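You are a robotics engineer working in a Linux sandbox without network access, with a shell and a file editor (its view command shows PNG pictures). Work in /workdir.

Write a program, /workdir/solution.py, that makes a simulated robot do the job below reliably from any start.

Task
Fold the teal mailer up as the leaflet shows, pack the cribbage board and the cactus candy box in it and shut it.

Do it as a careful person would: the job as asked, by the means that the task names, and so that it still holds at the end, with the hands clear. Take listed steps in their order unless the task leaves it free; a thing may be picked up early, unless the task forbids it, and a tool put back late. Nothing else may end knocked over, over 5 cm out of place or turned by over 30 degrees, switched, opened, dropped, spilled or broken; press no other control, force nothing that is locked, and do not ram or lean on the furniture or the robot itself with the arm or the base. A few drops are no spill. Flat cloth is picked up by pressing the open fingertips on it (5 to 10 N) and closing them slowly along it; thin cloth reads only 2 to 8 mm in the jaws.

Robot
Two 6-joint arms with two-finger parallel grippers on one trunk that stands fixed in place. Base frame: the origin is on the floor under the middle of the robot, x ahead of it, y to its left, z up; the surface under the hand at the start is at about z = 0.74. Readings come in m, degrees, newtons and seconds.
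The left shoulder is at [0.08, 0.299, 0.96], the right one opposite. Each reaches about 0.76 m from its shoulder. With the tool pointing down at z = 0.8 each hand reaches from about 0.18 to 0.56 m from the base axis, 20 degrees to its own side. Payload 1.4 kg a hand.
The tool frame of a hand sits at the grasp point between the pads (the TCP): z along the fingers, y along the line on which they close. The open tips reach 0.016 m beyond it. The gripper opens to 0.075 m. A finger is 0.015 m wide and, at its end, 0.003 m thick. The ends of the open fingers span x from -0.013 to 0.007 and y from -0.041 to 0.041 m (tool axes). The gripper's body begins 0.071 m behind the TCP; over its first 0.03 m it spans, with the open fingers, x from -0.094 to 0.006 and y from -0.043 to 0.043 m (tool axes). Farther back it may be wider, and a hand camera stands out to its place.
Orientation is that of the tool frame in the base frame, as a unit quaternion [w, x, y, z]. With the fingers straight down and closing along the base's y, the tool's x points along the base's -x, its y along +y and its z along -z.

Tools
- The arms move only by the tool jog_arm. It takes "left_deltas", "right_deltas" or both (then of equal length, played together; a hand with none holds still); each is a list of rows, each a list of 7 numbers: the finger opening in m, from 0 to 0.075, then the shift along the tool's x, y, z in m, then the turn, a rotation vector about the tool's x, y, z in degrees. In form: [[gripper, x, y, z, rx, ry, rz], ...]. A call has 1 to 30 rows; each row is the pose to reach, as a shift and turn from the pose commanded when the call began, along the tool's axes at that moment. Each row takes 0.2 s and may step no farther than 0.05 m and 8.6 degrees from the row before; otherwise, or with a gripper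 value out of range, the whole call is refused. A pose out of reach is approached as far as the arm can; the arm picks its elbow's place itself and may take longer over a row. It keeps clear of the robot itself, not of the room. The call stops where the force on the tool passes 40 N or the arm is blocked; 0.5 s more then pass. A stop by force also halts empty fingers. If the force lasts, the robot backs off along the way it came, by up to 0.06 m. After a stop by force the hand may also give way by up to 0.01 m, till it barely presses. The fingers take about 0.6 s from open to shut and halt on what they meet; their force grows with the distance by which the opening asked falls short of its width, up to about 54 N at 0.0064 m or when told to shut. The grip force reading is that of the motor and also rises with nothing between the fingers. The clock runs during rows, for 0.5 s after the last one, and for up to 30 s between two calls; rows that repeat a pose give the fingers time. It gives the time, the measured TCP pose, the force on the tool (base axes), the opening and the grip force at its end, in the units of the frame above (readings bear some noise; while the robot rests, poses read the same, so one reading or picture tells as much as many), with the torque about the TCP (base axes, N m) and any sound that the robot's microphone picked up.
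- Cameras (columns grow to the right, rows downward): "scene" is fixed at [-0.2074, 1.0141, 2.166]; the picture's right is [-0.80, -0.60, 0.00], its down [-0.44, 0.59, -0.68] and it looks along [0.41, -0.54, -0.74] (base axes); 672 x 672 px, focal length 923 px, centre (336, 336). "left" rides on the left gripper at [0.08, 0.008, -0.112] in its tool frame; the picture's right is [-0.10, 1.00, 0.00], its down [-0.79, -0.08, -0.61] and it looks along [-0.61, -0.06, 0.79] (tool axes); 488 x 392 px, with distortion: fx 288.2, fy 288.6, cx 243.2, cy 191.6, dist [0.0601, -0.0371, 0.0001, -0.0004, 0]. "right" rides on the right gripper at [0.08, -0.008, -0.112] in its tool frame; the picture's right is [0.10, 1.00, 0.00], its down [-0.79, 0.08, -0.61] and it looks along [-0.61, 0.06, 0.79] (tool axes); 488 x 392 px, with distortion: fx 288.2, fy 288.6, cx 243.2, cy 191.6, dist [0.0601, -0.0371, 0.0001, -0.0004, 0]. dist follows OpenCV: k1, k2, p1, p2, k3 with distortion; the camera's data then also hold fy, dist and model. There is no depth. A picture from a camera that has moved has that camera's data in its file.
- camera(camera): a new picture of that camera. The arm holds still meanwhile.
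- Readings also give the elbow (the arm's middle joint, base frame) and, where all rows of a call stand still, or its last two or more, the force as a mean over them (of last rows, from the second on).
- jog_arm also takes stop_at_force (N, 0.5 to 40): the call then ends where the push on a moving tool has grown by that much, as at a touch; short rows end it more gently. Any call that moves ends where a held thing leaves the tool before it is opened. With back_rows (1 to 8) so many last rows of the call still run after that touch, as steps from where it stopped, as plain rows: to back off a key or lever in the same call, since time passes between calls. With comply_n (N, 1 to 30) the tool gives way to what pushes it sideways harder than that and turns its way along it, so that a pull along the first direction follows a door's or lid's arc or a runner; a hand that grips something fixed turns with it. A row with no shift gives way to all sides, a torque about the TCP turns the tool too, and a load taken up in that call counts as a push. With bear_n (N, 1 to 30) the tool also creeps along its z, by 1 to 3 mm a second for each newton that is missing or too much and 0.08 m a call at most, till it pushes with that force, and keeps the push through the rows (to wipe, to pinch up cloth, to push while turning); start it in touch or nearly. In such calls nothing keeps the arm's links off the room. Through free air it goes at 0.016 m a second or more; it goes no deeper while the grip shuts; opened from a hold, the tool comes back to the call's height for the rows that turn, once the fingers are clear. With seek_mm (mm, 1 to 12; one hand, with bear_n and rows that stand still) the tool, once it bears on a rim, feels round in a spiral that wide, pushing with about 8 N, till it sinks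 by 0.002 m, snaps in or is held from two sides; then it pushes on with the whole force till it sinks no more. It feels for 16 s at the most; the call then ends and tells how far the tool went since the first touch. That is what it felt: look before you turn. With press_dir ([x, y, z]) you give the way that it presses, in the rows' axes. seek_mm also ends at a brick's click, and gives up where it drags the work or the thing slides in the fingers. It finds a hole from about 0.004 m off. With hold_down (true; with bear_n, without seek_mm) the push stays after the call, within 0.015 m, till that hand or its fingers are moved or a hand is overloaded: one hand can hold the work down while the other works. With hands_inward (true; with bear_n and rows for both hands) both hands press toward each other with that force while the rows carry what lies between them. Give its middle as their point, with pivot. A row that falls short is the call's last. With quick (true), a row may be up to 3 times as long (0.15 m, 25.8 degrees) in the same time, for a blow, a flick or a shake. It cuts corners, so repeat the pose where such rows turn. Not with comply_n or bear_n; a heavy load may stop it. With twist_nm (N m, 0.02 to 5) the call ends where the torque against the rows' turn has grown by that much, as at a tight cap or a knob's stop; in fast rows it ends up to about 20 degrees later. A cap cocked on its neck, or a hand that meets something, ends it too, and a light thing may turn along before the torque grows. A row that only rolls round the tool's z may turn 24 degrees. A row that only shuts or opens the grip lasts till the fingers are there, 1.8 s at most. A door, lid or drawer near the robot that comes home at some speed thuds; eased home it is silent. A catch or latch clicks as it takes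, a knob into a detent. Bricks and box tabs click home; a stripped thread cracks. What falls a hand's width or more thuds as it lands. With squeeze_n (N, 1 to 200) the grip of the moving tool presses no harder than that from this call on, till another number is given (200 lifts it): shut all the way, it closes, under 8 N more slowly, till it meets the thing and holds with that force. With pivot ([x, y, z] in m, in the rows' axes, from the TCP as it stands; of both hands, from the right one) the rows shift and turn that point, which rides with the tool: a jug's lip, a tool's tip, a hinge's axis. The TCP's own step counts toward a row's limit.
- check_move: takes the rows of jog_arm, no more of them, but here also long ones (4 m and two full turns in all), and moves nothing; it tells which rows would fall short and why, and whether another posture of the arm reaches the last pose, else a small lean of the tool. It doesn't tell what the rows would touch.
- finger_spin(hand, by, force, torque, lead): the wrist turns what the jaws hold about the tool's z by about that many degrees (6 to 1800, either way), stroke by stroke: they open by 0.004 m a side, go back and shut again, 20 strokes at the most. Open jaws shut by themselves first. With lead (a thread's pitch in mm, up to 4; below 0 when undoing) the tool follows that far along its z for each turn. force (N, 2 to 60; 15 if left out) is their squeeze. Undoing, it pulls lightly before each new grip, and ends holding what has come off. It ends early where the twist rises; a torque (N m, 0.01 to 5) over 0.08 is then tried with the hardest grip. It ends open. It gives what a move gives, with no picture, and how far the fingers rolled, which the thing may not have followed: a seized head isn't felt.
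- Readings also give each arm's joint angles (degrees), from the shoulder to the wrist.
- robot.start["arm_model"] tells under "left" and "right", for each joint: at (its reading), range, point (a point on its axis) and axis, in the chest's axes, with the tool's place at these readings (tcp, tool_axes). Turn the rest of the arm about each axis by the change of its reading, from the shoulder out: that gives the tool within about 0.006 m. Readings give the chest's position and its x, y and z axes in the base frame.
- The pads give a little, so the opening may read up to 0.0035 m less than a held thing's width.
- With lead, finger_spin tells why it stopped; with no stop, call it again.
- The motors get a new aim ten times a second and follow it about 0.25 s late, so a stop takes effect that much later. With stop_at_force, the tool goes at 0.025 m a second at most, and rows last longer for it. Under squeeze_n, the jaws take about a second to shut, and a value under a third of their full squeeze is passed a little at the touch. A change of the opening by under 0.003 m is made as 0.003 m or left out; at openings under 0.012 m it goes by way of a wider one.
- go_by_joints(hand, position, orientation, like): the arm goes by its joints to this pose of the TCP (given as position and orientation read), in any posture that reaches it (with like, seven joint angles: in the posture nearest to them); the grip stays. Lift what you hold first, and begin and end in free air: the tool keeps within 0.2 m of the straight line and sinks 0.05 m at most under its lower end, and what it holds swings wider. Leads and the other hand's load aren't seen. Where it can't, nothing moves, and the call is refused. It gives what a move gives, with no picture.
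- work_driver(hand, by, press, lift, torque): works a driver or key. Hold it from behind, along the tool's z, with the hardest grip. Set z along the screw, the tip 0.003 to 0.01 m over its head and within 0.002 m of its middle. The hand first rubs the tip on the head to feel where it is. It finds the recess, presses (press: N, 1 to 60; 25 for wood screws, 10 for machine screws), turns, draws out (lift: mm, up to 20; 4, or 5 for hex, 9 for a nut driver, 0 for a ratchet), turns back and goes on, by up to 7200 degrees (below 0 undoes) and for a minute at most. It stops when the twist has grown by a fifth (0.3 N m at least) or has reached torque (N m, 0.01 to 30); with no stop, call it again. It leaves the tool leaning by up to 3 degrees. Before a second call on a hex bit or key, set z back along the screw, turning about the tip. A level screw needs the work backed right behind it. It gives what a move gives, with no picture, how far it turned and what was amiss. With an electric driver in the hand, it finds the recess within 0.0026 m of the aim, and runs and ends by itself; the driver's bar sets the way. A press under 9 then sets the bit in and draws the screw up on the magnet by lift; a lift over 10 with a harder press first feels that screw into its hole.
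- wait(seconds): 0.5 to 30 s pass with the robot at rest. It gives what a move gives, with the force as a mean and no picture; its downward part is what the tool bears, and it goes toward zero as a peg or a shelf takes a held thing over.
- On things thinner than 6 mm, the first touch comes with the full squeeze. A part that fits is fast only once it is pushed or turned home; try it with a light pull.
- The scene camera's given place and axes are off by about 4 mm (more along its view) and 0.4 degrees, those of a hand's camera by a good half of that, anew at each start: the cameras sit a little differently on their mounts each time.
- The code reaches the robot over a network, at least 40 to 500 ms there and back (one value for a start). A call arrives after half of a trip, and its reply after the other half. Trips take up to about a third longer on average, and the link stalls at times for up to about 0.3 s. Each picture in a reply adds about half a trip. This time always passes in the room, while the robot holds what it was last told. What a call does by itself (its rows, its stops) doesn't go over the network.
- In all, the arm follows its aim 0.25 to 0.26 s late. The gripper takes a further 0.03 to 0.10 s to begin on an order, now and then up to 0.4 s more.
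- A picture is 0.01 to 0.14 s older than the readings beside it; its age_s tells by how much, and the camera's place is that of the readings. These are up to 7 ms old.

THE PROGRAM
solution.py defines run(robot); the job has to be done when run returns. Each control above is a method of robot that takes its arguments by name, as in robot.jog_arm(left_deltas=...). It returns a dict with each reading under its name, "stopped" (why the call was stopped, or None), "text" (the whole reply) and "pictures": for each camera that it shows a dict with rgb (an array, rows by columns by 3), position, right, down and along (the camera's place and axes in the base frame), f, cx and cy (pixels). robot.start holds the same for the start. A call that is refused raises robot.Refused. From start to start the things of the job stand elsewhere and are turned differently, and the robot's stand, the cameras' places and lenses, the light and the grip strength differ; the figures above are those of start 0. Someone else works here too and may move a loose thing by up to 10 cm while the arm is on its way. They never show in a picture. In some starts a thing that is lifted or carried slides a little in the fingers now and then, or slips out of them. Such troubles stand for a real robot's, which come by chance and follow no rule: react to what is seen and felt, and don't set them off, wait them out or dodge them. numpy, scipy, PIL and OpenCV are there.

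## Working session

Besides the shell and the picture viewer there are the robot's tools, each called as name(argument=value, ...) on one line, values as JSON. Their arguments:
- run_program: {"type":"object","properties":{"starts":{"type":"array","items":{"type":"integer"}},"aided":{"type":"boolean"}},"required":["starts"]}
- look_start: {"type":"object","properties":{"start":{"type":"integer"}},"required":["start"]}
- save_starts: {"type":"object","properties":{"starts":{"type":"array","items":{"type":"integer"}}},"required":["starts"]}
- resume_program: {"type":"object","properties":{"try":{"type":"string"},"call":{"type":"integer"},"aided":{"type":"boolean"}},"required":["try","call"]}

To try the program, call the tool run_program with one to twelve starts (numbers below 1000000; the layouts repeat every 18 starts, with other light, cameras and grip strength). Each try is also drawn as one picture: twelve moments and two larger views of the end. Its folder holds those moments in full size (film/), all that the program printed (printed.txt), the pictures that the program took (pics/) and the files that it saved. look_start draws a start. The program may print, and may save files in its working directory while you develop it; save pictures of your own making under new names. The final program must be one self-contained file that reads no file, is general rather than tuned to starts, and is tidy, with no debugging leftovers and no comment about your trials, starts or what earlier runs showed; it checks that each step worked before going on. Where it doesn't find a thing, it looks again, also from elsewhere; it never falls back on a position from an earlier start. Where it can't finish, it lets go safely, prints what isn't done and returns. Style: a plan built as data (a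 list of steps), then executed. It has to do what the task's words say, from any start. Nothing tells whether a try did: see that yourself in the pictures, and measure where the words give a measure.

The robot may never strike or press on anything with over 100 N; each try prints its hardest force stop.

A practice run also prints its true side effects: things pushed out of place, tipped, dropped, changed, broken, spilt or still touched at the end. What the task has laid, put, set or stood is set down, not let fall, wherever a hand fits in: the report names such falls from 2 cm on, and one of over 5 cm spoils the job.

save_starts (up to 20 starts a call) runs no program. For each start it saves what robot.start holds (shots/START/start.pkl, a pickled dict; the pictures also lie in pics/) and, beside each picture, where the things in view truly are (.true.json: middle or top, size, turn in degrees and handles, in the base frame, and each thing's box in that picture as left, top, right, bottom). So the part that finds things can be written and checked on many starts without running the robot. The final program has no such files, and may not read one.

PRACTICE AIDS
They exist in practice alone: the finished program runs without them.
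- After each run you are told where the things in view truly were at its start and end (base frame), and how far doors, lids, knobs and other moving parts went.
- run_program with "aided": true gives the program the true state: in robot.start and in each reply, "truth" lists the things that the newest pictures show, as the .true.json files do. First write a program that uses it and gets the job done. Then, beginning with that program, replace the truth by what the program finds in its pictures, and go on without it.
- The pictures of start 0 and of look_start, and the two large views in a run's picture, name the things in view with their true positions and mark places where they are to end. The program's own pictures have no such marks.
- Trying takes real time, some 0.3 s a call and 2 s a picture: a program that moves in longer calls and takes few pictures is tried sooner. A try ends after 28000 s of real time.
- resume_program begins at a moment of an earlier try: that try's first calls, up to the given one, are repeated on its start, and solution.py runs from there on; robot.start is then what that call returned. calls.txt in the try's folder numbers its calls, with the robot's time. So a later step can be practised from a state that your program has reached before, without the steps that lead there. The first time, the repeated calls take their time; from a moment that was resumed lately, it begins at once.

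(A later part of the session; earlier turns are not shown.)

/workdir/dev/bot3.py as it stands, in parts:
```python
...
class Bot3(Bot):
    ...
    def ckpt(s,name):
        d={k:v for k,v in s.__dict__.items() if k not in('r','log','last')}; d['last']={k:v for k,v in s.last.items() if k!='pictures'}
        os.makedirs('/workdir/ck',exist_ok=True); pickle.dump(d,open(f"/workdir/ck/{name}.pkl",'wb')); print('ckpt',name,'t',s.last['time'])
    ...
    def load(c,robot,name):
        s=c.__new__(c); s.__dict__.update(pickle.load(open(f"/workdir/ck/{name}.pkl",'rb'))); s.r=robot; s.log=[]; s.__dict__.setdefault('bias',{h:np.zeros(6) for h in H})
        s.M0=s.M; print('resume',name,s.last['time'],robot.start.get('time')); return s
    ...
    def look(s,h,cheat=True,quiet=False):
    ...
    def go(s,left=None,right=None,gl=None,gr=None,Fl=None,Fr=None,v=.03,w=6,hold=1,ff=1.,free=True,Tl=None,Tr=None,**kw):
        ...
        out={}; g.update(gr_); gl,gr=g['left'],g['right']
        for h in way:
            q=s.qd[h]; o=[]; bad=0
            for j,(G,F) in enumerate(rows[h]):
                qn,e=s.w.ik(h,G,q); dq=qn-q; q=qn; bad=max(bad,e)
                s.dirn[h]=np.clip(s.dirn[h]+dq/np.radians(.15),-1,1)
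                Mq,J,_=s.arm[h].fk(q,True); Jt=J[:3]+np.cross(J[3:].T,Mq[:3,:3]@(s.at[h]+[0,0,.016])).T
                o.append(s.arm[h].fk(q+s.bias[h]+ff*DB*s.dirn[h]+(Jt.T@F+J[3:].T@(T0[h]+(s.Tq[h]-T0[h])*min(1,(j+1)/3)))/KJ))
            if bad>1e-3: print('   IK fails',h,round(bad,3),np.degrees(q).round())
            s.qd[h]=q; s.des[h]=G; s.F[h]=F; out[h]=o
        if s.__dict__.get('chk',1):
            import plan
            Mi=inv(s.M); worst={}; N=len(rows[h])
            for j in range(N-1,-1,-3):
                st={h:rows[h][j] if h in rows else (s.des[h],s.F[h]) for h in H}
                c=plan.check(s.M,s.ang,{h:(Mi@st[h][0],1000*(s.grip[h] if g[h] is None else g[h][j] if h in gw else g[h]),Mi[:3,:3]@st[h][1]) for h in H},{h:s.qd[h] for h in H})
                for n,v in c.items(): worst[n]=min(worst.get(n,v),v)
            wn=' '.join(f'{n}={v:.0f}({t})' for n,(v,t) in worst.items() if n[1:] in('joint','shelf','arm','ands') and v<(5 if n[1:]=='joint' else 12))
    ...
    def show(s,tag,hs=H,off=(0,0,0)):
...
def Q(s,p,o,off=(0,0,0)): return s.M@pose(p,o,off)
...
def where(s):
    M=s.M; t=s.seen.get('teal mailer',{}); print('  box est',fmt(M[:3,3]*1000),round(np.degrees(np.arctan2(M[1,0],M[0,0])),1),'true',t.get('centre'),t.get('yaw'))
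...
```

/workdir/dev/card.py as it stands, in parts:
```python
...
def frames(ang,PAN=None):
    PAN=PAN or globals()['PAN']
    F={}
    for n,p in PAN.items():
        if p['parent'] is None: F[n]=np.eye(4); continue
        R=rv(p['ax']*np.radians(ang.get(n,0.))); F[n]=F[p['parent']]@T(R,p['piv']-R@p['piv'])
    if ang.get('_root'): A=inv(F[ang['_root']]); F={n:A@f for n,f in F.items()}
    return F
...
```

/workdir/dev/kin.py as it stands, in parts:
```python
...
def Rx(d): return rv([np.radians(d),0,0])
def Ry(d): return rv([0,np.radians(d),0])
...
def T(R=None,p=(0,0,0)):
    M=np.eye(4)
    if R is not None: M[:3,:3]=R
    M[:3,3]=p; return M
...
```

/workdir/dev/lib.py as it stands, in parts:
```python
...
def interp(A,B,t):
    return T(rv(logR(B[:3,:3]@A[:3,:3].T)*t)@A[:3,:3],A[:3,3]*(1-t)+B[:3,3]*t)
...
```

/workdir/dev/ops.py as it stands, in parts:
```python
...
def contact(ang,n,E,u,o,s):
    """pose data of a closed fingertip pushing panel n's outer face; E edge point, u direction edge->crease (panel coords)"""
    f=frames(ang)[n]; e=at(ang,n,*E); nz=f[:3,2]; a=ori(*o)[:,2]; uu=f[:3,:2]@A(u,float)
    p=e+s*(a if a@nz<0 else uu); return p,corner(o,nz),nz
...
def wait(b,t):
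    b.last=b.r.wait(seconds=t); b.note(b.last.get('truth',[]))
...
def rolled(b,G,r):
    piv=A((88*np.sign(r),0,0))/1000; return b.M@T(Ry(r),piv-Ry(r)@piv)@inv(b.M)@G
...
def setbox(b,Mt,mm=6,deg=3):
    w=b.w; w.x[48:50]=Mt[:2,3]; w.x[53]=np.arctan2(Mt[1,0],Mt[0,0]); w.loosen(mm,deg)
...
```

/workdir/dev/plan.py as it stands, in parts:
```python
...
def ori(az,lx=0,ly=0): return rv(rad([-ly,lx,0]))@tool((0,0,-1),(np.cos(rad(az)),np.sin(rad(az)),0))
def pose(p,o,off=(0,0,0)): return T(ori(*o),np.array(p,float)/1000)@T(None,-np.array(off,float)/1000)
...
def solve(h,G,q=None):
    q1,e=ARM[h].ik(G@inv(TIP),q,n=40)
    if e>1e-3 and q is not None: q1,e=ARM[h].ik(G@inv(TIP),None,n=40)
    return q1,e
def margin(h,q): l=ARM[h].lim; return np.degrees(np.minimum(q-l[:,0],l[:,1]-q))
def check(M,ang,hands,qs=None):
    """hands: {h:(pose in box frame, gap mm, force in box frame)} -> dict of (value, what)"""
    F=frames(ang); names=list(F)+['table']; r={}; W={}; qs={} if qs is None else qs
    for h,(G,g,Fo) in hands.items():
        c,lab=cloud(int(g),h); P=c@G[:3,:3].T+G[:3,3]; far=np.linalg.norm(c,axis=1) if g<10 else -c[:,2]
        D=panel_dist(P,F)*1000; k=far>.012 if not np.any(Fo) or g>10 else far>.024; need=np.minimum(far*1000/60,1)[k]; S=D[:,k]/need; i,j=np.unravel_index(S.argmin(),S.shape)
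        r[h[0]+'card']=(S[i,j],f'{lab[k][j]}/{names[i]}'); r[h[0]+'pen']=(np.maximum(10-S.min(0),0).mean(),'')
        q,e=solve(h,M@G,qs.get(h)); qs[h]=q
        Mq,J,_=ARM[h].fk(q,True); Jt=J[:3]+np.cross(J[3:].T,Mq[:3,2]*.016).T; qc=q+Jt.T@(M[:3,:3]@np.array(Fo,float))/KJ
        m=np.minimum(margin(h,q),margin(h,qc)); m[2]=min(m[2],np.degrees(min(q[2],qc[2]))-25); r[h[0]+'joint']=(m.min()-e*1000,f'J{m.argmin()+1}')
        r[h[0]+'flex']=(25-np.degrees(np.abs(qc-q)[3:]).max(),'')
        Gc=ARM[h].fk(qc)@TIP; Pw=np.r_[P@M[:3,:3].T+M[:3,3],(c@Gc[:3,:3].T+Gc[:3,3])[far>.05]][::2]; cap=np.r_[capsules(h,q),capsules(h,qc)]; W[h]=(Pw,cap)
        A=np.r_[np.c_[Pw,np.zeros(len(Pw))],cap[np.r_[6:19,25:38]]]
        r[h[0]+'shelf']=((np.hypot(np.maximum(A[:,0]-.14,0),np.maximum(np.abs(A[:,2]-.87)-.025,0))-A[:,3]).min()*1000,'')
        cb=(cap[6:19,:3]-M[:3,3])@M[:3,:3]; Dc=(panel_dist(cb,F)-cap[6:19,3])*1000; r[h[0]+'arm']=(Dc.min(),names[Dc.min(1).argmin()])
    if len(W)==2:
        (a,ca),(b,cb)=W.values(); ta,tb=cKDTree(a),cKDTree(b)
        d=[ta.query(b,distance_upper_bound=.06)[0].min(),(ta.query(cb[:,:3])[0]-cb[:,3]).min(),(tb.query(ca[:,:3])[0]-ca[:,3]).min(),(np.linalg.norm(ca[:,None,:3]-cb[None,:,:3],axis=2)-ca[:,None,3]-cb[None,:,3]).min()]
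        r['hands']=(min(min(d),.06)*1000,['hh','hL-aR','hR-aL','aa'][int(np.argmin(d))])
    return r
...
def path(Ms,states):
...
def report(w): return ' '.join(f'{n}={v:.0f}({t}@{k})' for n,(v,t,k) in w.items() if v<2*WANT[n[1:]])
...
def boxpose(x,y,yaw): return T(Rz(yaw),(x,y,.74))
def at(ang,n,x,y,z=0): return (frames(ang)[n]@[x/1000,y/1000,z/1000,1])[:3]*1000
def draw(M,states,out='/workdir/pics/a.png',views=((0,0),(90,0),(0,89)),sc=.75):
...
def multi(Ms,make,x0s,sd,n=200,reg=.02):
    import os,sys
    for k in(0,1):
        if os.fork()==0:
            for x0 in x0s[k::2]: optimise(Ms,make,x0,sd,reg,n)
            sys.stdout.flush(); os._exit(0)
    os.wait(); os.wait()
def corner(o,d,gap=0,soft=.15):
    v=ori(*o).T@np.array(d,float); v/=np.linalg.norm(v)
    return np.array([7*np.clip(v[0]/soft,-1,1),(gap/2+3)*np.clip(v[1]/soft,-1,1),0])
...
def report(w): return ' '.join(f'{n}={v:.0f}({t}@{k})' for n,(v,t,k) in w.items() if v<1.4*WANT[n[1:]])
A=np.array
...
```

View /workdir/runs/048_start11/pics/159_scene.png

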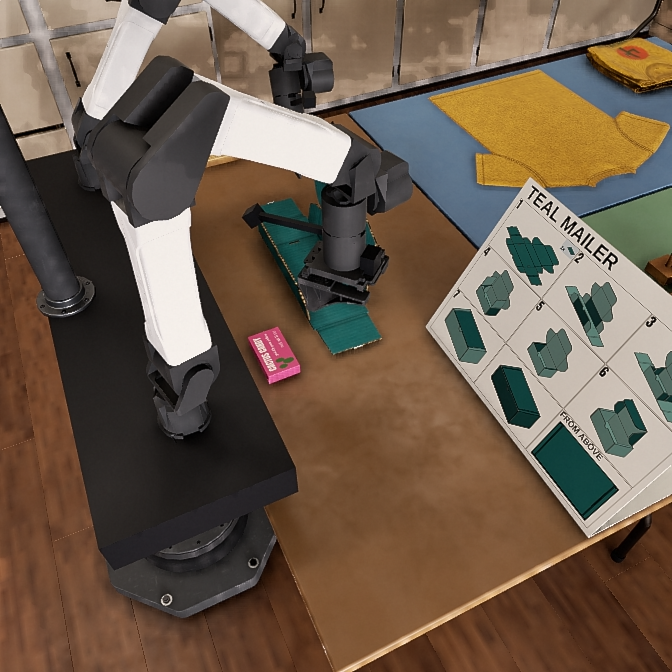

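View /workdir/runs/048_start11/pics/158_left.png

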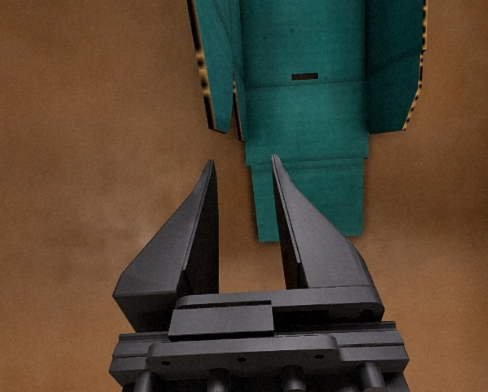

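```bash
cd /workdir; cat > dev/p_ear.py <<'E'
from plan import *
def inplane(a,lx,az=180): return Rx(-a)@Ry(lx)@ori(az)
def wallgrip(x,az,lx,depth=22): return T(inplane(0,lx,az),A((x,-51.5,1.5))/1000)@T(None,(0,0,-depth/1000))
def earpose(ang,s,t,th,r=33,zc=20,k=18,e0=30,e1=5,ey=-8):
    n='lr'[s>0]+'fb'[t>0]+'e'; ang=dict(ang,**{n:th}); nz=frames(ang)[n][:3,2]; u=np.clip(th/110,0,1)
    l=-nz[:2]*k+((s*(e0+(e1-e0)*u),ey*u) if t>0 else (s*5,0)); o=(0 if s<0 else 180,*l)
    return ang,(pose(at(ang,n,s*(85+r),t*(51.5+zc)),o,corner(o,nz)),0,nz*1.5)
for s in(-1,1):
  hp,hh=H[::-s]
  for M in(boxpose(.37,.02,-90),boxpose(.37,-.06*s,-90),boxpose(.34,-.06*s,-90)):
    for t in(-1,1):
        st=[]
        for th in(-10,20,50,80,110,130,150):
            ang,P=earpose(dict(fw=90,bw=81),s,t,th); st.append((ang,{hp:P,hh:(wallgrip(-s*40,180 if s<0 else 0,-s*20),3,(0,0,-5))}))
        print(s,t,M[:2,3],report(path([M],st)[1]))
    if s<0: draw(M,st[::2])
E
cd dev; OMP_NUM_THREADS=1 python3 p_ear.py
```

```text
-1 -1 [0.37 0.02] lcard=4(f-0/lfe@0) ljoint=-10(J6@0) larm=-14(llw@6) rcard=-0(f-0/fw@0) rjoint=-24(J6@0) hands=21(hh@0)
-1 1 [0.37 0.02] lcard=-3(f+0/lbe@0) ljoint=2(J6@6) rcard=-0(f-0/fw@0) rjoint=-24(J6@0) hands=2(hh@6)
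-1 -1 [0.37 0.06] lcard=4(f-0/lfe@0) ljoint=6(J6@0) larm=-13(llw@6) rcard=-0(f-0/fw@0) rjoint=-45(J6@0) hands=21(hh@0)
-1 1 [0.37 0.06] lcard=-3(f+0/lbe@0) ljoint=8(J6@6) rcard=-0(f-0/fw@0) rjoint=-45(J6@0) hands=2(hh@6)
-1 -1 [0.34 0.06] lcard=4(f-0/lfe@0) ljoint=2(J6@0) larm=-13(llw@6) rcard=-0(f-0/fw@0) rjoint=-57(J6@0) hands=22(hh@0)
-1 1 [0.34 0.06] lcard=-3(f+0/lbe@0) ljoint=6(J6@6) rcard=-0(f-0/fw@0) rjoint=-57(J6@0) hands=2(hh@6)
1 -1 [0.37 0.02] rcard=4(f+0/rfe@0) rjoint=-37(J6@0) rarm=-15(rlw@6) lcard=-0(f+0/fw@0) ljoint=0(J6@0) hands=23(hh@0)
1 1 [0.37 0.02] rcard=-3(f-0/rbe@0) rjoint=-14(J6@6) lcard=-0(f+0/fw@0) ljoint=0(J6@0) hands=3(hh@6)
1 -1 [ 0.37 -0.06] rcard=4(f+0/rfe@0) rjoint=6(J6@0) rarm=-13(rlw@6) lcard=-0(f+0/fw@0) ljoint=-45(J6@0) hands=21(hh@0)
1 1 [ 0.37 -0.06] rcard=-3(f-0/rbe@0) rjoint=8(J6@6) lcard=-0(f+0/fw@0) ljoint=-45(J6@0) hands=3(hh@6)
1 -1 [ 0.34 -0.06] rcard=4(f+0/rfe@0) rjoint=2(J6@0) rarm=-13(rlw@6) lcard=-0(f+0/fw@0) ljoint=-57(J6@0) hands=22(hh@0)
1 1 [ 0.34 -0.06] rcard=-3(f-0/rbe@0) rjoint=6(J6@6) lcard=-0(f+0/fw@0) ljoint=-57(J6@0) hands=3(hh@6)
```

```bash
cd /workdir; cat > dev/p_ear.py <<'E'
from plan import *
import plan,sys
def inplane(a,lx,az=180): return Rx(-a)@Ry(lx)@ori(az)
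def wallgrip(x,az,lx,depth=22): return T(inplane(0,lx,az),A((x,-51.5,1.5))/1000)@T(None,(0,0,-depth/1000))
TH=(-10,20,50,80,115,148)
def earpose(ang,s,t,th,K,r=34,zc=22):
    n='lr'[s>0]+'fb'[t>0]+'e'; ang=dict(ang,**{n:th}); nz=frames(ang)[n][:3,2]
    o=[np.interp(th,(-10,65,148),K[i::3]) for i in range(3)]
    return ang,(pose(at(ang,n,s*(85+r),t*(51.5+zc)),o,corner(o,nz)),0,nz*1.5)
_c=plan.check
def chk(M,ang,hands,qs=None):
    r=_c(M,ang,hands,qs); r.pop('rcard'); return r
plan.check=chk
if __name__=='__main__':
  M=[boxpose(.37,.03,-105)]
  def mk(t): return lambda K:[(a,dict(left=P,right=(wallgrip(62,0,25),3,(0,0,-5)))) for th in TH for a,P in [earpose(dict(fw=90,bw=81),-1,t,th,K)]]
  sd=[25,12,12]*3
  multi(M,mk(-1),[[340,-10,-18,300,-25,-5,230,-20,15],[180,-20,-18,200,-45,0,250,-20,15]],sd,300)
  multi(M,mk(1),[[345,-35,18,340,-30,5,320,-15,-22],[180,-55,18,240,-40,-5,320,-15,-22]],sd,300)
E
cd dev; time OMP_NUM_THREADS=1 python3 p_ear.py
```

```text
[346, -2, -37, 314, -26, -10, 315, -35, -2] 93.35 lcard=12(f-2/lbe@5) ljoint=13(J3@0) larm=21(llw@5)
[167, -36, -25, 193, -50, -3, 207, -50, -4] 93.47 lcard=9(f-2/lfe@5) larm=17(llw@5)
[252, -55, 3, 274, -52, -4, 363, -23, -23] 93.36 lcard=11(f-0/lbe@0) ljoint=11(J4@0)
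[344, -40, 11, 354, -41, 8, 349, -17, -23] 93.9 lcard=6(f+0/lbe@0) ljoint=10(J4@0) hands=30(hh@5)
real	0m57.405s
user	1m49.482s
sys	0m3.284s
```

```bash
cd /workdir; cat >> dev/ops.py <<'E'
def other(h): return R if h==L else L
def sgn(h): return -1 if h==L else 1
def mir(o,s): return tuple(o) if s<0 else (180-o[0],-o[1],o[2])
def wallgrip(h,x,lean,a=0,d=22):
    s=sgn(h); return T(inplane(a,s*lean,0 if s>0 else 180),A((s*x,-51.5,1.5))/1000)@T(None,(0,0,-d/1000))
def hold_front(b,h,x,lean,Mt,F=5):
    k='g'+h[0]; a=np.clip(b.ang['fw']-90,-25,0); G=lambda a,d:wallgrip(h,x,lean,a,d); x=x-22*np.sin(rad(lean)); b.at[h]=np.zeros(3)
    b.go(**{h:b.M@G(a,85),k:.03}); b.look(h); b.go(**{h:b.M@G(a,24)}); b.show('at',[h]); b.go(**{k:0},hold=3); b.show('grasp',[h])
    M0=b.M; Mt=Mt.copy(); Mt[2,3]=M0[2,3]
    b.go(**{h:[interp(M0,Mt,u)@G(a*(1-u),24) for u in(.5,1)]},w=4,v=.012); setbox(b,Mt,4,2); b.M0=b.M; b.show('moved',[h])
    b.look(h); b.where(); b.go(**{'F'+h[0]:(0,0,-F)},hold=0)
def unhold(b,h):
    b.go(**{'F'+h[0]:(0,0,0)},hold=0); b.go(**{'g'+h[0]:.03},hold=2); b.go(**{h:b.des[h]@T(None,(0,0,-.07))})
EARK={-1:[340,-10,-28,320,-26,-10,310,-30,3],1:[344,-40,11,350,-38,4,350,-17,-23]}
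def ear(b,h,t,top=148,hold=6,r=34,zc=22):
    s=sgn(h); n=h[0]+'fb'[t>0]+'e'; k=h[0]
    def P(th,dr=0):
        ang=dict(b.ang,**{n:th}); nz=frames(ang)[n][:3,2]; o=mir([np.interp(th,(-10,65,148),EARK[t][i::3]) for i in range(3)],s)
        return b.Q(at(ang,n,s*(85+r+dr),t*(51.5+zc)),o,corner(o,nz)),nz
    up=lambda G,d:G@T(None,(0,0,-d/1000))
    b.at[h]=np.zeros(3); b.go(**{h:up(P(-20)[0],70),'g'+k:0}); b.look(h); b.go(**{h:P(-20)[0]},v=.02); b.show('behind',[h]); b.cam(h)
    for ths in((0,20,40),(60,80,100),(120,135,top)):
        b.go(**{h:[P(th)[0] for th in ths],'F'+k:[P(th)[1]*np.interp(th,(0,40,140),(0,1,1.5)) for th in ths]},v=.01); b.show(f'{n}{ths[-1]}',[h])
    b.cam(h); wait(b,hold); b.show('held',[h])
    b.go(**{h:[P(th)[0] for th in(125,100,75)]+[up(P(70)[0],70)],'F'+k:(0,0,0)},v=.015); b.show('free',[h])
E
cat > solution.py <<'E'
import sys; sys.path.insert(0,'/workdir/dev')
from ops import *
@guarded
def run(robot):
    b=Bot3.load(robot,'h'); Q=b.Q
    b.go(left=Q((-200,0,130),(330,-30,0)))
    hold_front(b,R,62,25,boxpose(.37,.03,-105))
    ear(b,L,1); ear(b,L,-1); b.cam('scene'); b.look(L); b.ckpt('i')
E
```

```text
(no output)
```

resume_program(try="048_start11", call=127, aided=true)

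```text
start 11: the program ran to its end; ended at 262 s after 11 calls; force stops 1, the hardest at 40 N; side effects: prize box front is still touched; picture: runs/049_start11/film.png
truly, at the start (base frame, m): teal mailer middle [0.408, 0.015, 0.741], turned -99.0 degrees; cribbage board middle [0.529, 0.264, 0.748], turned 51.0 degrees; teal mailer inside top [0.412, 0.014, 0.743], turned -99.0 degrees; cactus candy box middle [0.23, -0.163, 0.749], turned 91.0 degrees; teal mailer right front ear middle [0.31, -0.079, 0.741], turned to -0.0 degrees (shut 90.0, open 0.0); teal mailer right outer wall middle [0.389, -0.104, 0.741], turned to -0.0 degrees (shut 90.0, open 0.0); teal mailer right wall top middle [0.383, -0.138, 0.741], turned to -0.0 degrees (shut 90.0, open 0.0); teal mailer right inner wall middle [0.378, -0.172, 0.741], turned to -0.0 degrees (shut 90.0, open 0.0); teal mailer front wall middle [0.326, 0.028, 0.741], turned to 0.0 degrees (shut 90.0, open 0.0); teal mailer right back ear middle [0.471, -0.104, 0.741], turned to 0.0 degrees (shut 90.0, open 0.0); teal mailer back wall middle [0.49, 0.001, 0.741], turned to -0.0 degrees (shut 90.0, open 0.0); teal mailer left front ear middle [0.344, 0.134, 0.741], turned to -0.0 degrees (shut 90.0, open 0.0); teal mailer right lid wing middle [0.554, -0.11, 0.741], turned to 0.0 degrees (shut 90.0, open 0.0); teal mailer left outer wall middle [0.427, 0.133, 0.741], turned to -0.0 degrees (shut 90.0, open 0.0); teal mailer lid middle [0.57, -0.011, 0.741], turned to -0.0 degrees (shut 90.0, open 0.0); teal mailer left back ear middle [0.505, 0.108, 0.741], turned to 0.0 degrees (shut 90.0, open 0.0)
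truly, at the end (base frame, m): teal mailer middle [0.37, 0.023, 0.742], turned -106.0 degrees; teal mailer inside top [0.374, 0.022, 0.743], turned -106.0 degrees; cactus candy box middle [0.23, -0.163, 0.749], turned 91.0 degrees; teal mailer right front ear middle [0.291, -0.067, 0.772], turned to -1.2 degrees (shut 90.0, open 0.0); teal mailer front wall middle [0.321, 0.037, 0.773], turned to 89.8 degrees (shut 90.0, open 0.0); teal mailer left back ear middle [0.454, 0.111, 0.771], turned to 1.2 degrees (shut 90.0, open 0.0); teal mailer right outer wall middle [0.338, -0.092, 0.742], turned to 0.4 degrees (shut 90.0, open 0.0); teal mailer right wall top middle [0.329, -0.126, 0.742], turned to 0.7 degrees (shut 90.0, open 0.0); teal mailer left wall top middle [0.412, 0.172, 0.742], turned to 1.2 degrees (shut 90.0, open 0.0); teal mailer left inner wall middle [0.421, 0.205, 0.744], turned to 1.0 degrees (shut 90.0, open 0.0); teal mailer left lid wing middle [0.468, 0.1, 0.852], turned to 1.3 degrees (shut 90.0, open 0.0); teal mailer right back ear middle [0.397, -0.096, 0.771], turned to -1.2 degrees (shut 90.0, open 0.0); teal mailer left outer wall middle [0.403, 0.139, 0.742], turned to 0.5 degrees (shut 90.0, open 0.0); teal mailer back wall middle [0.426, 0.008, 0.773], turned to 78.5 degrees (shut 90.0, open 0.0); teal mailer right inner wall middle [0.32, -0.159, 0.743], turned to 0.7 degrees (shut 90.0, open 0.0); teal mailer right lid wing middle [0.415, -0.093, 0.852], turned to 1.0 degrees (shut 90.0, open 0.0)
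truly, parts that move: teal mailer right front ear turns from 90 (shut) to 0 (open) degrees: -0 at the start, -9 to 0.2 on the way, -1.2 at the end; teal mailer right outer wall turns from 90 (shut) to 0 (open) degrees: -0 at the start, -2.1 to 2.9 on the way, 0.4 at the end; teal mailer right wall top turns from 90 (shut) to 0 (open) degrees: -0 at the start, -0 to 5.5 on the way, 0.7 at the end; teal mailer right inner wall turns from 90 (shut) to 0 (open) degrees: -0 at the start, -0.1 to 1 on the way, 0.7 at the end; teal mailer front wall turns from 90 (shut) to 0 (open) degrees: 0 at the start, 0 to 140.8 on the way, 89.8 at the end; teal mailer right back ear turns from 90 (shut) to 0 (open) degrees: 0 at the start, -1.2 to 1.4 on the way, -1.2 at the end; teal mailer back wall turns from 90 (shut) to 0 (open) degrees: -0 at the start, -0 to 138.8 on the way, 78.5 at the end; teal mailer left front ear turns from 90 (shut) to 0 (open) degrees: -0 at the start, -9 to -0 on the way, -1.1 at the end
resume h 242.8 243.2
  look20 r 150/208 chi5 [-1.8 -1.4 0.2] 
at |r[61.3 -53.4 23.5] e[-1.6 0.7 0.4] F[2 -0 1] g30.2/0 |M[4 -0 1] -1 t0 bw=81 fw=83 lfe=-1 liw=1 llw=1 lwt=1 rbe=-1 rfe=-1 rlw=1 rwt=1
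grasp |r[60.9 -52.9 23.6] e[-1.9 1.1 0.5] F[-0 -0 1] g2.2/53 |M[4 1 2] 0 t0 bw=80 fw=83 lfe=-1 liw=1 llw=1 lwt=1 rbe=-1 rfe=-1 rlw=1 rwt=1
moved |r[63.8 -49.2 24.3] e[0.9 2.3 1.1] F[2 -0 1] g2.2/53 |M[7 3 2] -0 t0 bw=79 fw=89 lfe=-1 liw=1 llw=1 lwt=1 rbe=-1 rfe=-1 rlw=1 rwt=1
  look21 r 91/165 chi4 [-3.7 -2.0 -1.5] 
  box est [371.6 26.2 739.9] -105.2 true [0.371, 0.023, 0.742] -105.0
   IK fails left 0.056 [ 1. 92.  2. 88. 56. 51.]
   warn ljoint=-63(J3)
  look22 l 0/0 chi0 [0.0 0.0 0.0] BAD
   IK fails left 0.077 [ 5. 99.  2. 88. 54. 56.]
   ! {'stopped in row 5 (left hand)': 'the force on the tool passed its limit at 40 N (the readings are from after the stop); the commanded pose is now the measured one'}
STOP |l[-146.6 120.1 7.8] e[-28.7 47.9 -10.5] F[-1 0 -0] |r[60.1 -50.9 22.2] e[0.8 2.5 0.5] F[0 -0 0] g2.2/53 |M[7 2 2] -1 t0 bw=78 fw=90 lbe=1 liw=1 llw=1 lwt=1 rbe=-1 rfe=-1
ABORT
```

```bash
cd /workdir; python3 - <<'E'
import re
s=open('dev/bot3.py').read()
s=s.replace("if bad>1e-3: print('   IK fails',h,round(bad,3),np.degrees(q).round())","if bad>1e-3: print('   IK fails',h,round(bad,3),np.degrees(q).round())\n            if bad>5e-3: raise Abort")
open('dev/bot3.py','w').write(s)
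E
cat > dev/dry.py <<'E'
"""dry-run an op in the box frame, then search the box pose that suits both arms"""
from ops import *
import plan, itertools, os
class Nop:
    def __getattr__(s,k): return lambda *a,**kw:{}
class Dry:
    def __init__(s,ang,**des):
        s.M=np.eye(4); s.ang=dict(ang); s.des=dict(des); s.F={h:np.zeros(3) for h in H}; s.grip={h:.003 for h in H}; s.at={}; s.st=[]; s.r=Nop(); s.w=Nop(); s.tags=[]
    Q=Q
    def tip(s,h): return s.des[h]
    def look(s,*a,**k): pass
    cam=where=note=look
    def show(s,tag,*a,**k): s.tags.append((len(s.st)-1,tag))
    def go(s,left=None,right=None,gl=None,gr=None,Fl=None,Fr=None,**kw):
        way={h:([p] if isinstance(p,np.ndarray) else list(p)) for h,p in (('left',left),('right',right)) if p is not None}
        for i in range(max([len(p) for p in way.values()]+[1])):
            for h,p in way.items(): s.des[h]=p[min(i,len(p)-1)]
            for h,F,g in((L,Fl,gl),(R,Fr,gr)):
                if F is not None: F=A(F,float).reshape(-1,3); s.F[h]=F[min(i,len(F)-1)]
                if g is not None: g=np.atleast_1d(g); s.grip[h]=g[min(i,len(g)-1)]
            s.st.append((dict(s.ang),{h:(G,s.grip[h]*1000,s.F[h]) for h,G in s.des.items()}))
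def margins(M,st):
    out={}
    for h in H:
        q=None; last=None; w=(99,'',0)
        for k,(_,hands) in enumerate(st):
            if h not in hands or hands[h][0] is last: continue
            last=hands[h][0]; q,e=plan.solve(h,M@last,q); m=plan.margin(h,q); m[2]=(np.degrees(q[2])-20)/2
            w=min(w,(m.min()-e*1000,f'J{m.argmin()+1}',k))
            if w[0]<-5: break
        out[h]=w
        if w[0]<-5: break
    return out
def search(st,xs=(.34,.37),ys=(-.1,-.05,0,.05,.1),yaws=(-60,-75,-90,-105,-120),top=5):
    r=[]
    for p in itertools.product(xs,ys,yaws): m=margins(boxpose(*p),st); r.append((min(v[0] for v in m.values()),p,m))
    r.sort(key=lambda t:-t[0])
    for v,p,m in r[:top]:
        w=plan.path([boxpose(*p)],st)[1]; print(p,' '.join(f'{h[0]}{v:.0f}({j}@{k})' for h,(v,j,k) in m.items()),plan.report({n:v for n,v in w.items() if n[1:] in('shelf','arm','ands')}))
E
cat > dev/t1.py <<'E'
from dry import *
for t in(1,-1):
    b=Dry(dict(fw=90,bw=81),right=wallgrip(R,53,25)); ear(b,L,t); print(b.tags); search(b.st,xs=(.33,.36),ys=(0,.05,.1,.15))
E
cd dev; time OMP_NUM_THREADS=1 python3 t1.py
```

```text
[(1, 'behind'), (4, 'lbe40'), (7, 'lbe100'), (10, 'lbe148'), (10, 'held'), (14, 'free')]
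(0.33, 0.1, -90) l20(J4@0) r47(J3@0) hands=22(hh@10)
(0.36, 0.15, -75) l20(J6@10) r36(J3@0) hands=21(hh@10)
(0.33, 0.15, -75) l20(J6@10) r39(J3@0) hands=21(hh@10)
(0.36, 0.05, -90) l17(J6@10) r49(J3@0) hands=21(hh@10)
(0.33, 0.05, -90) l15(J6@10) r52(J3@0) hands=21(hh@10)
[(1, 'behind'), (4, 'lfe40'), (7, 'lfe100'), (10, 'lfe148'), (10, 'held'), (14, 'free')]
(0.33, 0.1, -105) l48(J3@10) r48(J3@0) lshelf=17(@1) larm=11(llw@10)
(0.33, 0.05, -105) l47(J3@10) r53(J3@0) lshelf=17(@1) larm=4(llw@10)
(0.36, 0.1, -105) l43(J3@10) r45(J3@0) larm=12(llw@10)
(0.36, 0.05, -105) l43(J3@10) r51(J3@0) larm=5(llw@10)
(0.33, 0.15, -105) l42(J4@14) r41(J3@0) lshelf=17(@1) larm=19(llw@10)
real	0m3.758s
user	0m3.618s
sys	0m0.092s
```

```bash
cd /workdir; sed -i 's/310,-30,3\]/312,-36,-2]/' dev/ops.py; sed -i 's/boxpose(.37,.03,-105)/boxpose(.35,.08,-90)/' solution.py
```

```text
(no output)
```

resume_program(try="048_start11", call=127, aided=true)

```text
start 11: the program ran to its end; ended at 299 s after 30 calls; force stops 0; side effects: prize box front is still touched; picture: runs/050_start11/film.png
truly, at the start (base frame, m): teal mailer middle [0.408, 0.015, 0.741], turned -99.0 degrees; cribbage board middle [0.529, 0.264, 0.748], turned 51.0 degrees; teal mailer inside top [0.412, 0.014, 0.743], turned -99.0 degrees; cactus candy box middle [0.23, -0.163, 0.749], turned 91.0 degrees; teal mailer right front ear middle [0.31, -0.079, 0.741], turned to -0.0 degrees (shut 90.0, open 0.0); teal mailer right outer wall middle [0.389, -0.104, 0.741], turned to -0.0 degrees (shut 90.0, open 0.0); teal mailer right wall top middle [0.383, -0.138, 0.741], turned to -0.0 degrees (shut 90.0, open 0.0); teal mailer right inner wall middle [0.378, -0.172, 0.741],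 turned to -0.0 degrees (shut 90.0, open 0.0); teal mailer front wall middle [0.326, 0.028, 0.741], turned to 0.0 degrees (shut 90.0, open 0.0); teal mailer right back ear middle [0.471, -0.104, 0.741], turned to 0.0 degrees (shut 90.0, open 0.0); teal mailer back wall middle [0.49, 0.001, 0.741], turned to -0.0 degrees (shut 90.0, open 0.0); teal mailer left front ear middle [0.344, 0.134, 0.741], turned to -0.0 degrees (shut 90.0, open 0.0); teal mailer right lid wing middle [0.554, -0.11, 0.741], turned to 0.0 degrees (shut 90.0, open 0.0); teal mailer left outer wall middle [0.427, 0.133, 0.741], turned to -0.0 degrees (shut 90.0, open 0.0); teal mailer lid middle [0.57, -0.011, 0.741], turned to -0.0 degrees (shut 90.0, open 0.0); teal mailer left back ear middle [0.505, 0.108, 0.741], turned to 0.0 degrees (shut 90.0, open 0.0)
truly, at the end (base frame, m): teal mailer middle [0.354, 0.073, 0.741], turned -91.0 degrees; cribbage board middle [0.336, 0.454, 0.748], turned -1.0 degrees; teal mailer inside top [0.358, 0.073, 0.743], turned -91.0 degrees; cactus candy box middle [0.23, -0.163, 0.749], turned 91.0 degrees; teal mailer right front ear middle [0.3, -0.033, 0.772], turned to -1.2 degrees (shut 90.0, open 0.0); teal mailer front wall middle [0.302, 0.074, 0.773], turned to 89.7 degrees (shut 90.0, open 0.0); teal mailer right outer wall middle [0.352, -0.047, 0.742], turned to 0.3 degrees (shut 90.0, open 0.0); teal mailer left front ear middle [0.327, 0.159, 0.772], turned to 89.6 degrees (shut 90.0, open 0.0); teal mailer left wall top middle [0.357, 0.228, 0.742], turned to 1.1 degrees (shut 90.0, open 0.0); teal mailer left outer wall middle [0.356, 0.193, 0.742], turned to 0.4 degrees (shut 90.0, open 0.0); teal mailer right wall top middle [0.351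, -0.082, 0.742], turned to 0.7 degrees (shut 90.0, open 0.0); teal mailer left inner wall middle [0.358, 0.262, 0.744], turned to 1.0 degrees (shut 90.0, open 0.0); teal mailer left back ear middle [0.398, 0.159, 0.778], turned to 85.2 degrees (shut 90.0, open 0.0); teal mailer right back ear middle [0.415, -0.036, 0.769], turned to -1.1 degrees (shut 90.0, open 0.0); teal mailer back wall middle [0.417, 0.072, 0.771], turned to 67.9 degrees (shut 90.0, open 0.0); teal mailer left lid wing middle [0.449, 0.171, 0.846], turned to 1.2 degrees (shut 90.0, open 0.0)
truly, parts that move: teal mailer right front ear turns from 90 (shut) to 0 (open) degrees: -0 at the start, -1.3 to -0 on the way, -1.2 at the end; teal mailer right outer wall turns from 90 (shut) to 0 (open) degrees: -0 at the start, -0 to 0.4 on the way, 0.3 at the end; teal mailer right wall top turns from 90 (shut) to 0 (open) degrees: -0 at the start, -0 to 0.8 on the way, 0.7 at the end; teal mailer right inner wall turns from 90 (shut) to 0 (open) degrees: -0 at the start, -0 to 0.7 on the way, 0.7 at the end; teal mailer front wall turns from 90 (shut) to 0 (open) degrees: 0 at the start, 0 to 92.1 on the way, 89.7 at the end; teal mailer right back ear turns from 90 (shut) to 0 (open) degrees: 0 at the start, -1.2 to 0 on the way, -1.1 at the end; teal mailer back wall turns from 90 (shut) to 0 (open) degrees: -0 at the start, -0 to 84.6 on the way, 67.9 at the end; teal mailer left front ear turns from 90 (shut) to 0 (open) degrees: -0 at the start, -1.1 to 151.9 on the way, 89.6 at the end
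resume h 242.8 243.2
  look20 r 149/209 chi5 [-1.7 -1.1 0.0] 
at |r[59.9 -53.2 25.4] e[-2.9 0.9 2.3] F[2 -0 1] g30.2/0 |M[4 -0 1] -1 t0 bw=81 fw=83 lfe=-1 liw=1 llw=1 lwt=1 rbe=-1 rfe=-1 rlw=1 rwt=1
grasp |r[57.3 -50.6 25.4] e[-5.5 3.4 2.3] F[-0 -1 0] g2.2/53 |M[4 3 2] -1 t0 bw=80 fw=83 lfe=-1 liw=1 llw=1 lwt=1 rbe=-1 rfe=-1 rlw=1 rwt=1
moved |r[60.3 -47.7 25.2] e[-2.5 3.8 2.0] F[1 -1 1] g2.2/53 |M[7 4 2] -0 t0 bw=79 fw=89 lbe=1 lfe=-1 llw=1 lwt=1 rbe=-1 rfe=-1
  look21 r 100/165 chi3 [-3.7 -3.6 -0.7] 
  box est [353.8 76.5 739.9] -90.1 true [0.354, 0.073, 0.741] -90.0
  look22 l 92/107 chi3 [-1.8 -0.5 -0.0] 
behind |l[-117.7 70.6 14.7] e[0.1 -1.4 -3.9] F[0 -1 -0] |M[7 3 2] -0 t0 bw=79 fw=90 lbe=1 lfe=-1 liw=1 llw=1 lwt=1 rbe=-1 rfe=-1
lbe40 |l[-119.3 44.1 23.9] e[-2.6 4.5 1.2] F[-2 2 -1] |M[6 3 4] -0 t2 bw=85 fw=92 lbe=21 lfe=-1 liw=1 llw=1 lwt=1 rbe=-1 rfe=-1
lbe100 |l[-87.8 23.0 24.4] e[-0.8 4.6 1.6] F[-1 1 0] |M[6 3 2] -0 t0 bw=79 fw=90 lbe=97 lfe=-1 liw=1 llw=1 lwt=1 rbe=-1 rfe=-1
lbe148 |l[-64.2 41.3 27.1] e[-0.2 5.8 3.2] F[-0 0 -0] |M[6 3 1] -0 t0 bw=68 fw=90 lbe=145 lfe=-1 llw=1 lwt=1 rbe=-1 rfe=-1
held |l[-63.9 41.1 27.2] e[0.0 5.6 3.3] F[-0 0 1] |M[6 3 1] -0 t0 bw=68 fw=90 lbe=145 lfe=-1 llw=1 lwt=1 rbe=-1 rfe=-1
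free |l[-145.0 40.5 89.5] e[-0.1 3.0 3.7] F[-0 0 -1] |M[6 3 1] -0 t0 bw=68 fw=90 lbe=85 lfe=-1 liw=1 llw=1 lwt=1 rbe=-1 rfe=-1
  look23 l 121/209 chi3 [-0.2 -0.1 -0.1] 
   warn ljoint=5(J3)
behind |l[-110.7 -77.1 15.7] e[0.0 -7.6 -6.2] F[-0 -1 1] |M[6 3 1] -0 t0 bw=68 fw=90 lbe=85 lfe=-1 liw=1 lwt=1 rbe=-1 rfe=-1
lfe40 |l[-113.4 -40.3 22.8] e[3.2 -9.2 1.0] F[-0 -3 1] |M[7 4 1] -1 t0 bw=68 fw=90 lbe=85 lfe=22 liw=1 lwt=1 rbe=-1 rfe=-1
lfe100 |l[-87.8 -21.9 20.7] e[-1.0 -6.8 0.2] F[-1 -1 1] |M[7 4 1] -1 t0 bw=68 fw=90 lbe=85 lfe=95 liw=1 llw=1 lwt=1 rbe=-1 rfe=-1
lfe148 |l[-58.6 -27.5 23.9] e[0.4 -2.3 1.5] F[-1 -0 -0] |M[7 4 1] -1 t0 bw=68 fw=90 lbe=85 lfe=152 liw=1 lwt=1 rbe=-1 rfe=-1
held |l[-58.3 -27.6 23.9] e[0.7 -2.4 1.5] F[-1 1 1] |M[7 4 1] -1 t0 bw=68 fw=90 lbe=85 lfe=152 liw=1 lwt=1 rbe=-1 rfe=-1
free |l[-133.4 -29.6 85.1] e[2.4 -0.8 2.6] F[-1 -1 -1] |M[7 4 1] -1 t0 bw=68 fw=90 lbe=85 lfe=90 liw=1 llw=1 lwt=1 rbe=-1 rfe=-1
  look24 l 112/178 chi14 [-0.3 -3.0 0.9] 
ckpt i t 298.4
```

```bash
cd /workdir; tail -1 runs/050_start11/calls.txt; cat > solution.py <<'E'
import sys; sys.path.insert(0,'/workdir/dev')
from ops import *
@guarded
def run(robot):
    b=Bot3.load(robot,'i'); Q=b.Q; o=(345,-45,12)
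    def P(a,x=-70):
        ang=dict(bw=a); nz=frames(ang)['bw'][:3,2]; return Q(at(ang,'bw',x,51.5+50),o,corner(o,nz))
    b.go(left=[Q((-170,40,80),o),Q((-150,100,60),o),P(55)]); b.show('behind',[L])
    for a,t in((78,0),(85,0),(93,0),(93,10),(98,10)):
        b.go(left=P(a),Fl=(0,-.7,0),v=.008,hold=2); b.show(f'to{a}',[L])
        if t: wait(b,t)
        b.go(left=P(55),Fl=(0,0,0),v=.01,hold=2); b.show('  off',[])
    wait(b,20); b.show('later',[])
    unhold(b,R); b.show('unheld',[])
E
```

```text
157 298.8 s camera
```

resume_program(try="050_start11", call=157, aided=true)

```text
start 11: the program ran to its end; ended at 367 s after 17 calls; force stops 0; side effects: none; picture: runs/051_start11/film.png
truly, at the start (base frame, m): teal mailer middle [0.408, 0.015, 0.741], turned -99.0 degrees; cribbage board middle [0.529, 0.264, 0.748], turned 51.0 degrees; teal mailer inside top [0.412, 0.014, 0.743], turned -99.0 degrees; cactus candy box middle [0.23, -0.163, 0.749], turned 91.0 degrees; teal mailer right front ear middle [0.31, -0.079, 0.741], turned to -0.0 degrees (shut 90.0, open 0.0); teal mailer right outer wall middle [0.389, -0.104, 0.741], turned to -0.0 degrees (shut 90.0, open 0.0); teal mailer right wall top middle [0.383, -0.138, 0.741], turned to -0.0 degrees (shut 90.0, open 0.0); teal mailer right inner wall middle [0.378, -0.172, 0.741], turned to -0.0 degrees (shut 90.0, open 0.0); teal mailer front wall middle [0.326, 0.028, 0.741], turned to 0.0 degrees (shut 90.0, open 0.0); teal mailer right back ear middle [0.471, -0.104, 0.741], turned to 0.0 degrees (shut 90.0, open 0.0); teal mailer back wall middle [0.49, 0.001, 0.741], turned to -0.0 degrees (shut 90.0, open 0.0); teal mailer left front ear middle [0.344, 0.134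, 0.741], turned to -0.0 degrees (shut 90.0, open 0.0); teal mailer right lid wing middle [0.554, -0.11, 0.741], turned to 0.0 degrees (shut 90.0, open 0.0); teal mailer left outer wall middle [0.427, 0.133, 0.741], turned to -0.0 degrees (shut 90.0, open 0.0); teal mailer lid middle [0.57, -0.011, 0.741], turned to -0.0 degrees (shut 90.0, open 0.0); teal mailer left back ear middle [0.505, 0.108, 0.741], turned to 0.0 degrees (shut 90.0, open 0.0)
truly, at the end (base frame, m): teal mailer middle [0.352, 0.074, 0.741], turned -91.0 degrees; cribbage board middle [0.336, 0.454, 0.748], turned -1.0 degrees; teal mailer inside top [0.356, 0.074, 0.743], turned -91.0 degrees; cactus candy box middle [0.23, -0.163, 0.749], turned 91.0 degrees; teal mailer left back ear middle [0.387, 0.16, 0.775], turned to 85.1 degrees (shut 90.0, open 0.0); teal mailer right front ear middle [0.296, -0.033, 0.771], turned to -1.1 degrees (shut 90.0, open 0.0); teal mailer left lid wing middle [0.423, 0.173, 0.853], turned to 0.1 degrees (shut 90.0, open 0.0); teal mailer back wall middle [0.409, 0.073, 0.773], turned to 80.4 degrees (shut 90.0, open 0.0); teal mailer left outer wall middle [0.353, 0.194, 0.742], turned to 0.4 degrees (shut 90.0, open 0.0); teal mailer lid middle [0.422, 0.073, 0.853], turned to -0.2 degrees (shut 90.0, open 0.0); teal mailer right outer wall middle [0.351, -0.046, 0.742], turned to 0.4 degrees (shut 90.0, open 0.0); teal mailer front wall middle [0.297, 0.075, 0.773], turned to 84.0 degrees (shut 90.0, open 0.0); teal mailer left wall top middle [0.353, 0.229, 0.742], turned to 1.0 degrees (shut 90.0, open 0.0); teal mailer left front ear middle [0.321, 0.159, 0.774], turned to 89.6 degrees (shut 90.0, open 0.0); teal mailer right wall top middle [0.35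, -0.081, 0.742], turned to 0.7 degrees (shut 90.0, open 0.0); teal mailer right lid wing middle [0.421, -0.027, 0.853], turned to 0.9 degrees (shut 90.0, open 0.0)
truly, parts that move: teal mailer right front ear turns from 90 (shut) to 0 (open) degrees: -0 at the start, -1.3 to -0 on the way, -1.1 at the end; teal mailer right outer wall turns from 90 (shut) to 0 (open) degrees: -0 at the start, -0 to 0.4 on the way, 0.4 at the end; teal mailer right wall top turns from 90 (shut) to 0 (open) degrees: -0 at the start, -0 to 0.8 on the way, 0.7 at the end; teal mailer right inner wall turns from 90 (shut) to 0 (open) degrees: -0 at the start, -0 to 0.7 on the way, 0.7 at the end; teal mailer front wall turns from 90 (shut) to 0 (open) degrees: 0 at the start, 0 to 92.7 on the way, 84 at the end; teal mailer right back ear turns from 90 (shut) to 0 (open) degrees: 0 at the start, -1.2 to 0 on the way, -1.1 at the end; teal mailer back wall turns from 90 (shut) to 0 (open) degrees: -0 at the start, -0 to 92.7 on the way, 80.4 at the end; teal mailer left front ear turns from 90 (shut) to 0 (open) degrees: -0 at the start, -1.1 to 151.9 on the way, 89.6 at the end
resume i 298.4 298.8
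behind |l[-77.2 84.2 31.3] e[-3.3 -1.4 -5.2] F[0 1 -1] |M[2 -0 2] -1 t0 bw=68 fw=90 lbe=85 lfe=90 llw=1 lwt=1 rbe=-1 rfe=-1
to78 |l[-74.2 65.5 44.8] e[-0.4 -2.0 -0.2] F[-1 2 -1] |M[2 -0 2] -1 t1 bw=79 fw=90 lbe=85 lfe=90 lwt=1 rbe=-1 rfe=-1
  off |M[2 -0 2] -1 t0 bw=74 fw=90 lbe=85 lfe=90 lwt=1 rbe=-1 rfe=-1
to85 |l[-72.7 59.4 40.3] e[1.2 -2.1 -5.8] F[-1 2 -0] |M[2 -0 3] -1 t2 bw=83 fw=92 lbe=85 lfe=90 lwt=1 rbe=-1 rfe=-1
  off |M[2 -0 2] -1 t0 bw=81 fw=90 lbe=85 lfe=90 lwt=1 rbe=-1 rfe=-1
to93 |l[-71.6 53.1 42.4] e[1.9 -1.3 -4.3] F[-0 0 -1] |M[2 -0 2] -1 t1 bw=92 fw=91 lbe=85 lfe=90 lwt=1 rbe=-1 rfe=-1
  off bw=81 fw=90 lbe=85 lfe=90 lwt=1 rbe=-1 rfe=-1
to93 |l[-72.9 53.6 42.5] e[0.7 -0.8 -4.3] F[-0 1 -0] |M[2 -1 3] -1 t2 bw=91 fw=91 lbe=85 lfe=90 lwt=1 rbe=-1 rfe=-1
  off bw=81 fw=90 lbe=85 lfe=90 lwt=1 rbe=-1 rfe=-1
to98 |l[-72.6 50.0 45.7] e[-1.1 0.4 -3.0] F[-0 2 -1] |M[1 -1 4] -1 t3 bw=93 fw=93 lbe=85 lfe=90 lwt=1 rbe=-1 rfe=-1
   warn rarm=11(tf)
  off |M[1 -2 2] 0 t0 bw=81 fw=90 lbe=85 lfe=90 lwt=1 rbe=-1 rfe=-1
later |M[1 -2 2] -1 t0 bw=81 fw=90 lbe=85 lfe=90 lwt=1 rbe=-1 rfe=-1
unheld |M[1 -2 1] -1 t0 bw=80 fw=84 lbe=85 lfe=90 lwt=1 rfe=-1 rlw=1
```

```bash
cd /workdir
cat >> dev/ops.py <<'E'
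def nudge(b,h):
    s=sgn(h); o=mir((345,-45,12),s)
    def P(a): ang=dict(bw=a); nz=frames(ang)['bw'][:3,2]; return b.Q(at(ang,'bw',s*72,51.5+48),o,corner(o,nz))
    b.go(**{h:[b.Q((s*170,40,80),o),b.Q((s*150,95,55),o),P(55)]}); b.go(**{h:P(90),'F'+h[0]:(0,-.7,0)},v=.008,hold=2); b.show('nudge',[h])
    b.go(**{h:[P(60),b.Q((s*170,90,60),o)],'F'+h[0]:(0,0,0)},v=.015); b.show('off',[])
def side_up(b,h,y=0):
    s=sgn(h); g=other(h); k=h[0]; Q=b.Q; o=(270,s*52,0); cc=corner(o,(0,0,-1)); G=b.des[g]; b.at[h]=np.zeros(3)
    b.go(**{h:Q((s*250,y,60),o,cc),'g'+k:0}); b.look(h)
    b.go(**{g:rolled(b,G,-s*7),'F'+g[0]:(0,0,0),h:Q((s*238,y,20),o,cc)},w=3); b.show('tilt',[g])
    b.go(**{h:[Q((s*235,y,4),o,cc),Q((s*197,y,4),o,cc)]},v=.015); b.show('under',[h],cc); b.cam(h)
    b.go(**{g:G,'F'+g[0]:(0,0,-5)},w=3); b.show('down',[g])
    for part in([(15,3),(30,6)],[(45,9),(60,10)],[(75,10),(90,12)]):
        Ps=[];Fs=[]
        for w,e in part:
            ang={k+'ow':w,k+'wt':e,k+'iw':e}; t=np.clip((w-30)/60,0,1); o=(270,s*(52-17*t),-22*t)
            p,c,nz=contact(ang,k+'iw',(s*219.5,y),(-s,0),o,25); Ps.append(Q(p,o,c)); Fs.append(.8*nz)
        b.go(**{h:Ps,'F'+k:Fs},v=.015); b.show(f'w{w}',[h],c)
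    b.cam(h)
def side_roll(b,h,y=5):
    s=sgn(h); k=h[0]; Q=b.Q; g=50; off=(0,s*(g/2+1.5),0); b.at[h]=A(off)/1000
    def P(psi,lam,r=37):
        ang={k+'ow':90,k+'wt':psi/2,k+'iw':psi/2}; nz=frames(ang)[k+'iw'][:3,2]
        return Q(at(ang,k+'iw',s*(158.1+r),y,-1.5),(270,s*lam,-25),off),nz*1.5
    b.go(**{h:P(30,35)[0],'g'+k:[g/1000]},v=.004,hold=2); b.show('open',[h],off)
    for part in([(50,35),(70,33)],[(90,25)]):
        b.go(**{h:[P(*a)[0] for a in part],'F'+k:[P(*a)[1] for a in part]},v=.01); b.show(f'psi{part[-1][0]}',[h],off)
    b.cam(h); off=(0,-s*g/2,0)
    for z,lam in((40,15),(28,6),(20,0)):
        b.go(**{h:Q((s*90.5,y,z),(270,s*lam,-25),off),'F'+k:(0,0,-1.5)},v=.01); b.show(f'z{z}',[h],off)
    b.cam(h); b.at[h]=np.zeros(3)
    for gs in((42,34),(26,18),(13,),(8,),(5,)):
        b.go(**{h:[Q((s*90.5,y,20),(270,0,-25),(0,-s*max(g,10)/2,0)) for g in gs],'g'+k:list(A(gs)/1000),'F'+k:(0,0,0)},v=.003,hold=3); b.show(f'g{gs[-1]}',[h])
    b.cam(h); b.go(**{'g'+k:.03},hold=3); b.go(**{h:b.des[h]@T(None,(0,0,-.09))}); b.show('free',[h]); b.cam(h)
E
cat > dev/t1.py <<'E'
from dry import *
b=Dry(dict(fw=90,bw=81,rfe=90,rbe=90,lfe=90,lbe=90),left=wallgrip(L,53,25)); side_up(b,R); side_roll(b,R); print(b.tags); search(b.st,xs=(.35,),ys=(-.08,0,.08))
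print(plan.report(plan.path([boxpose(.35,-.08,-90)],b.st)[1]))
E
cd dev; OMP_NUM_THREADS=1 python3 t1.py
```

```text
[(1, 'tilt'), (3, 'under'), (4, 'down'), (6, 'w30'), (8, 'w60'), (10, 'w90'), (11, 'open'), (13, 'psi70'), (14, 'psi90'), (15, 'z40'), (16, 'z28'), (17, 'z20'), (19, 'g34'), (21, 'g18'), (22, 'g13'), (23, 'g8'), (24, 'g5'), (26, 'free')]
(0.35, -0.08, -105) l45(J3@4) r37(J5@6) rshelf=16(@0) hands=-6(aa@17)
(0.35, 0, -90) l55(J3@4) r36(J5@6) rarm=23(tf@23) hands=-6(aa@17)
(0.35, 0, -105) l47(J6@1) r36(J5@2) larm=26(tf@0) rshelf=16(@0) hands=-3(aa@17)
(0.35, -0.08, -120) l38(J6@1) r36(J5@3) larm=23(tf@0) rshelf=0(@0) hands=5(aa@17)
(0.35, 0.08, -90) l53(J6@1) r36(J5@1) hands=-3(aa@17)
lcard=-3(f+1/lfe@1) rcard=1(f+1/rfe@24) rarm=17(tf@23) hands=3(aa@17)
```

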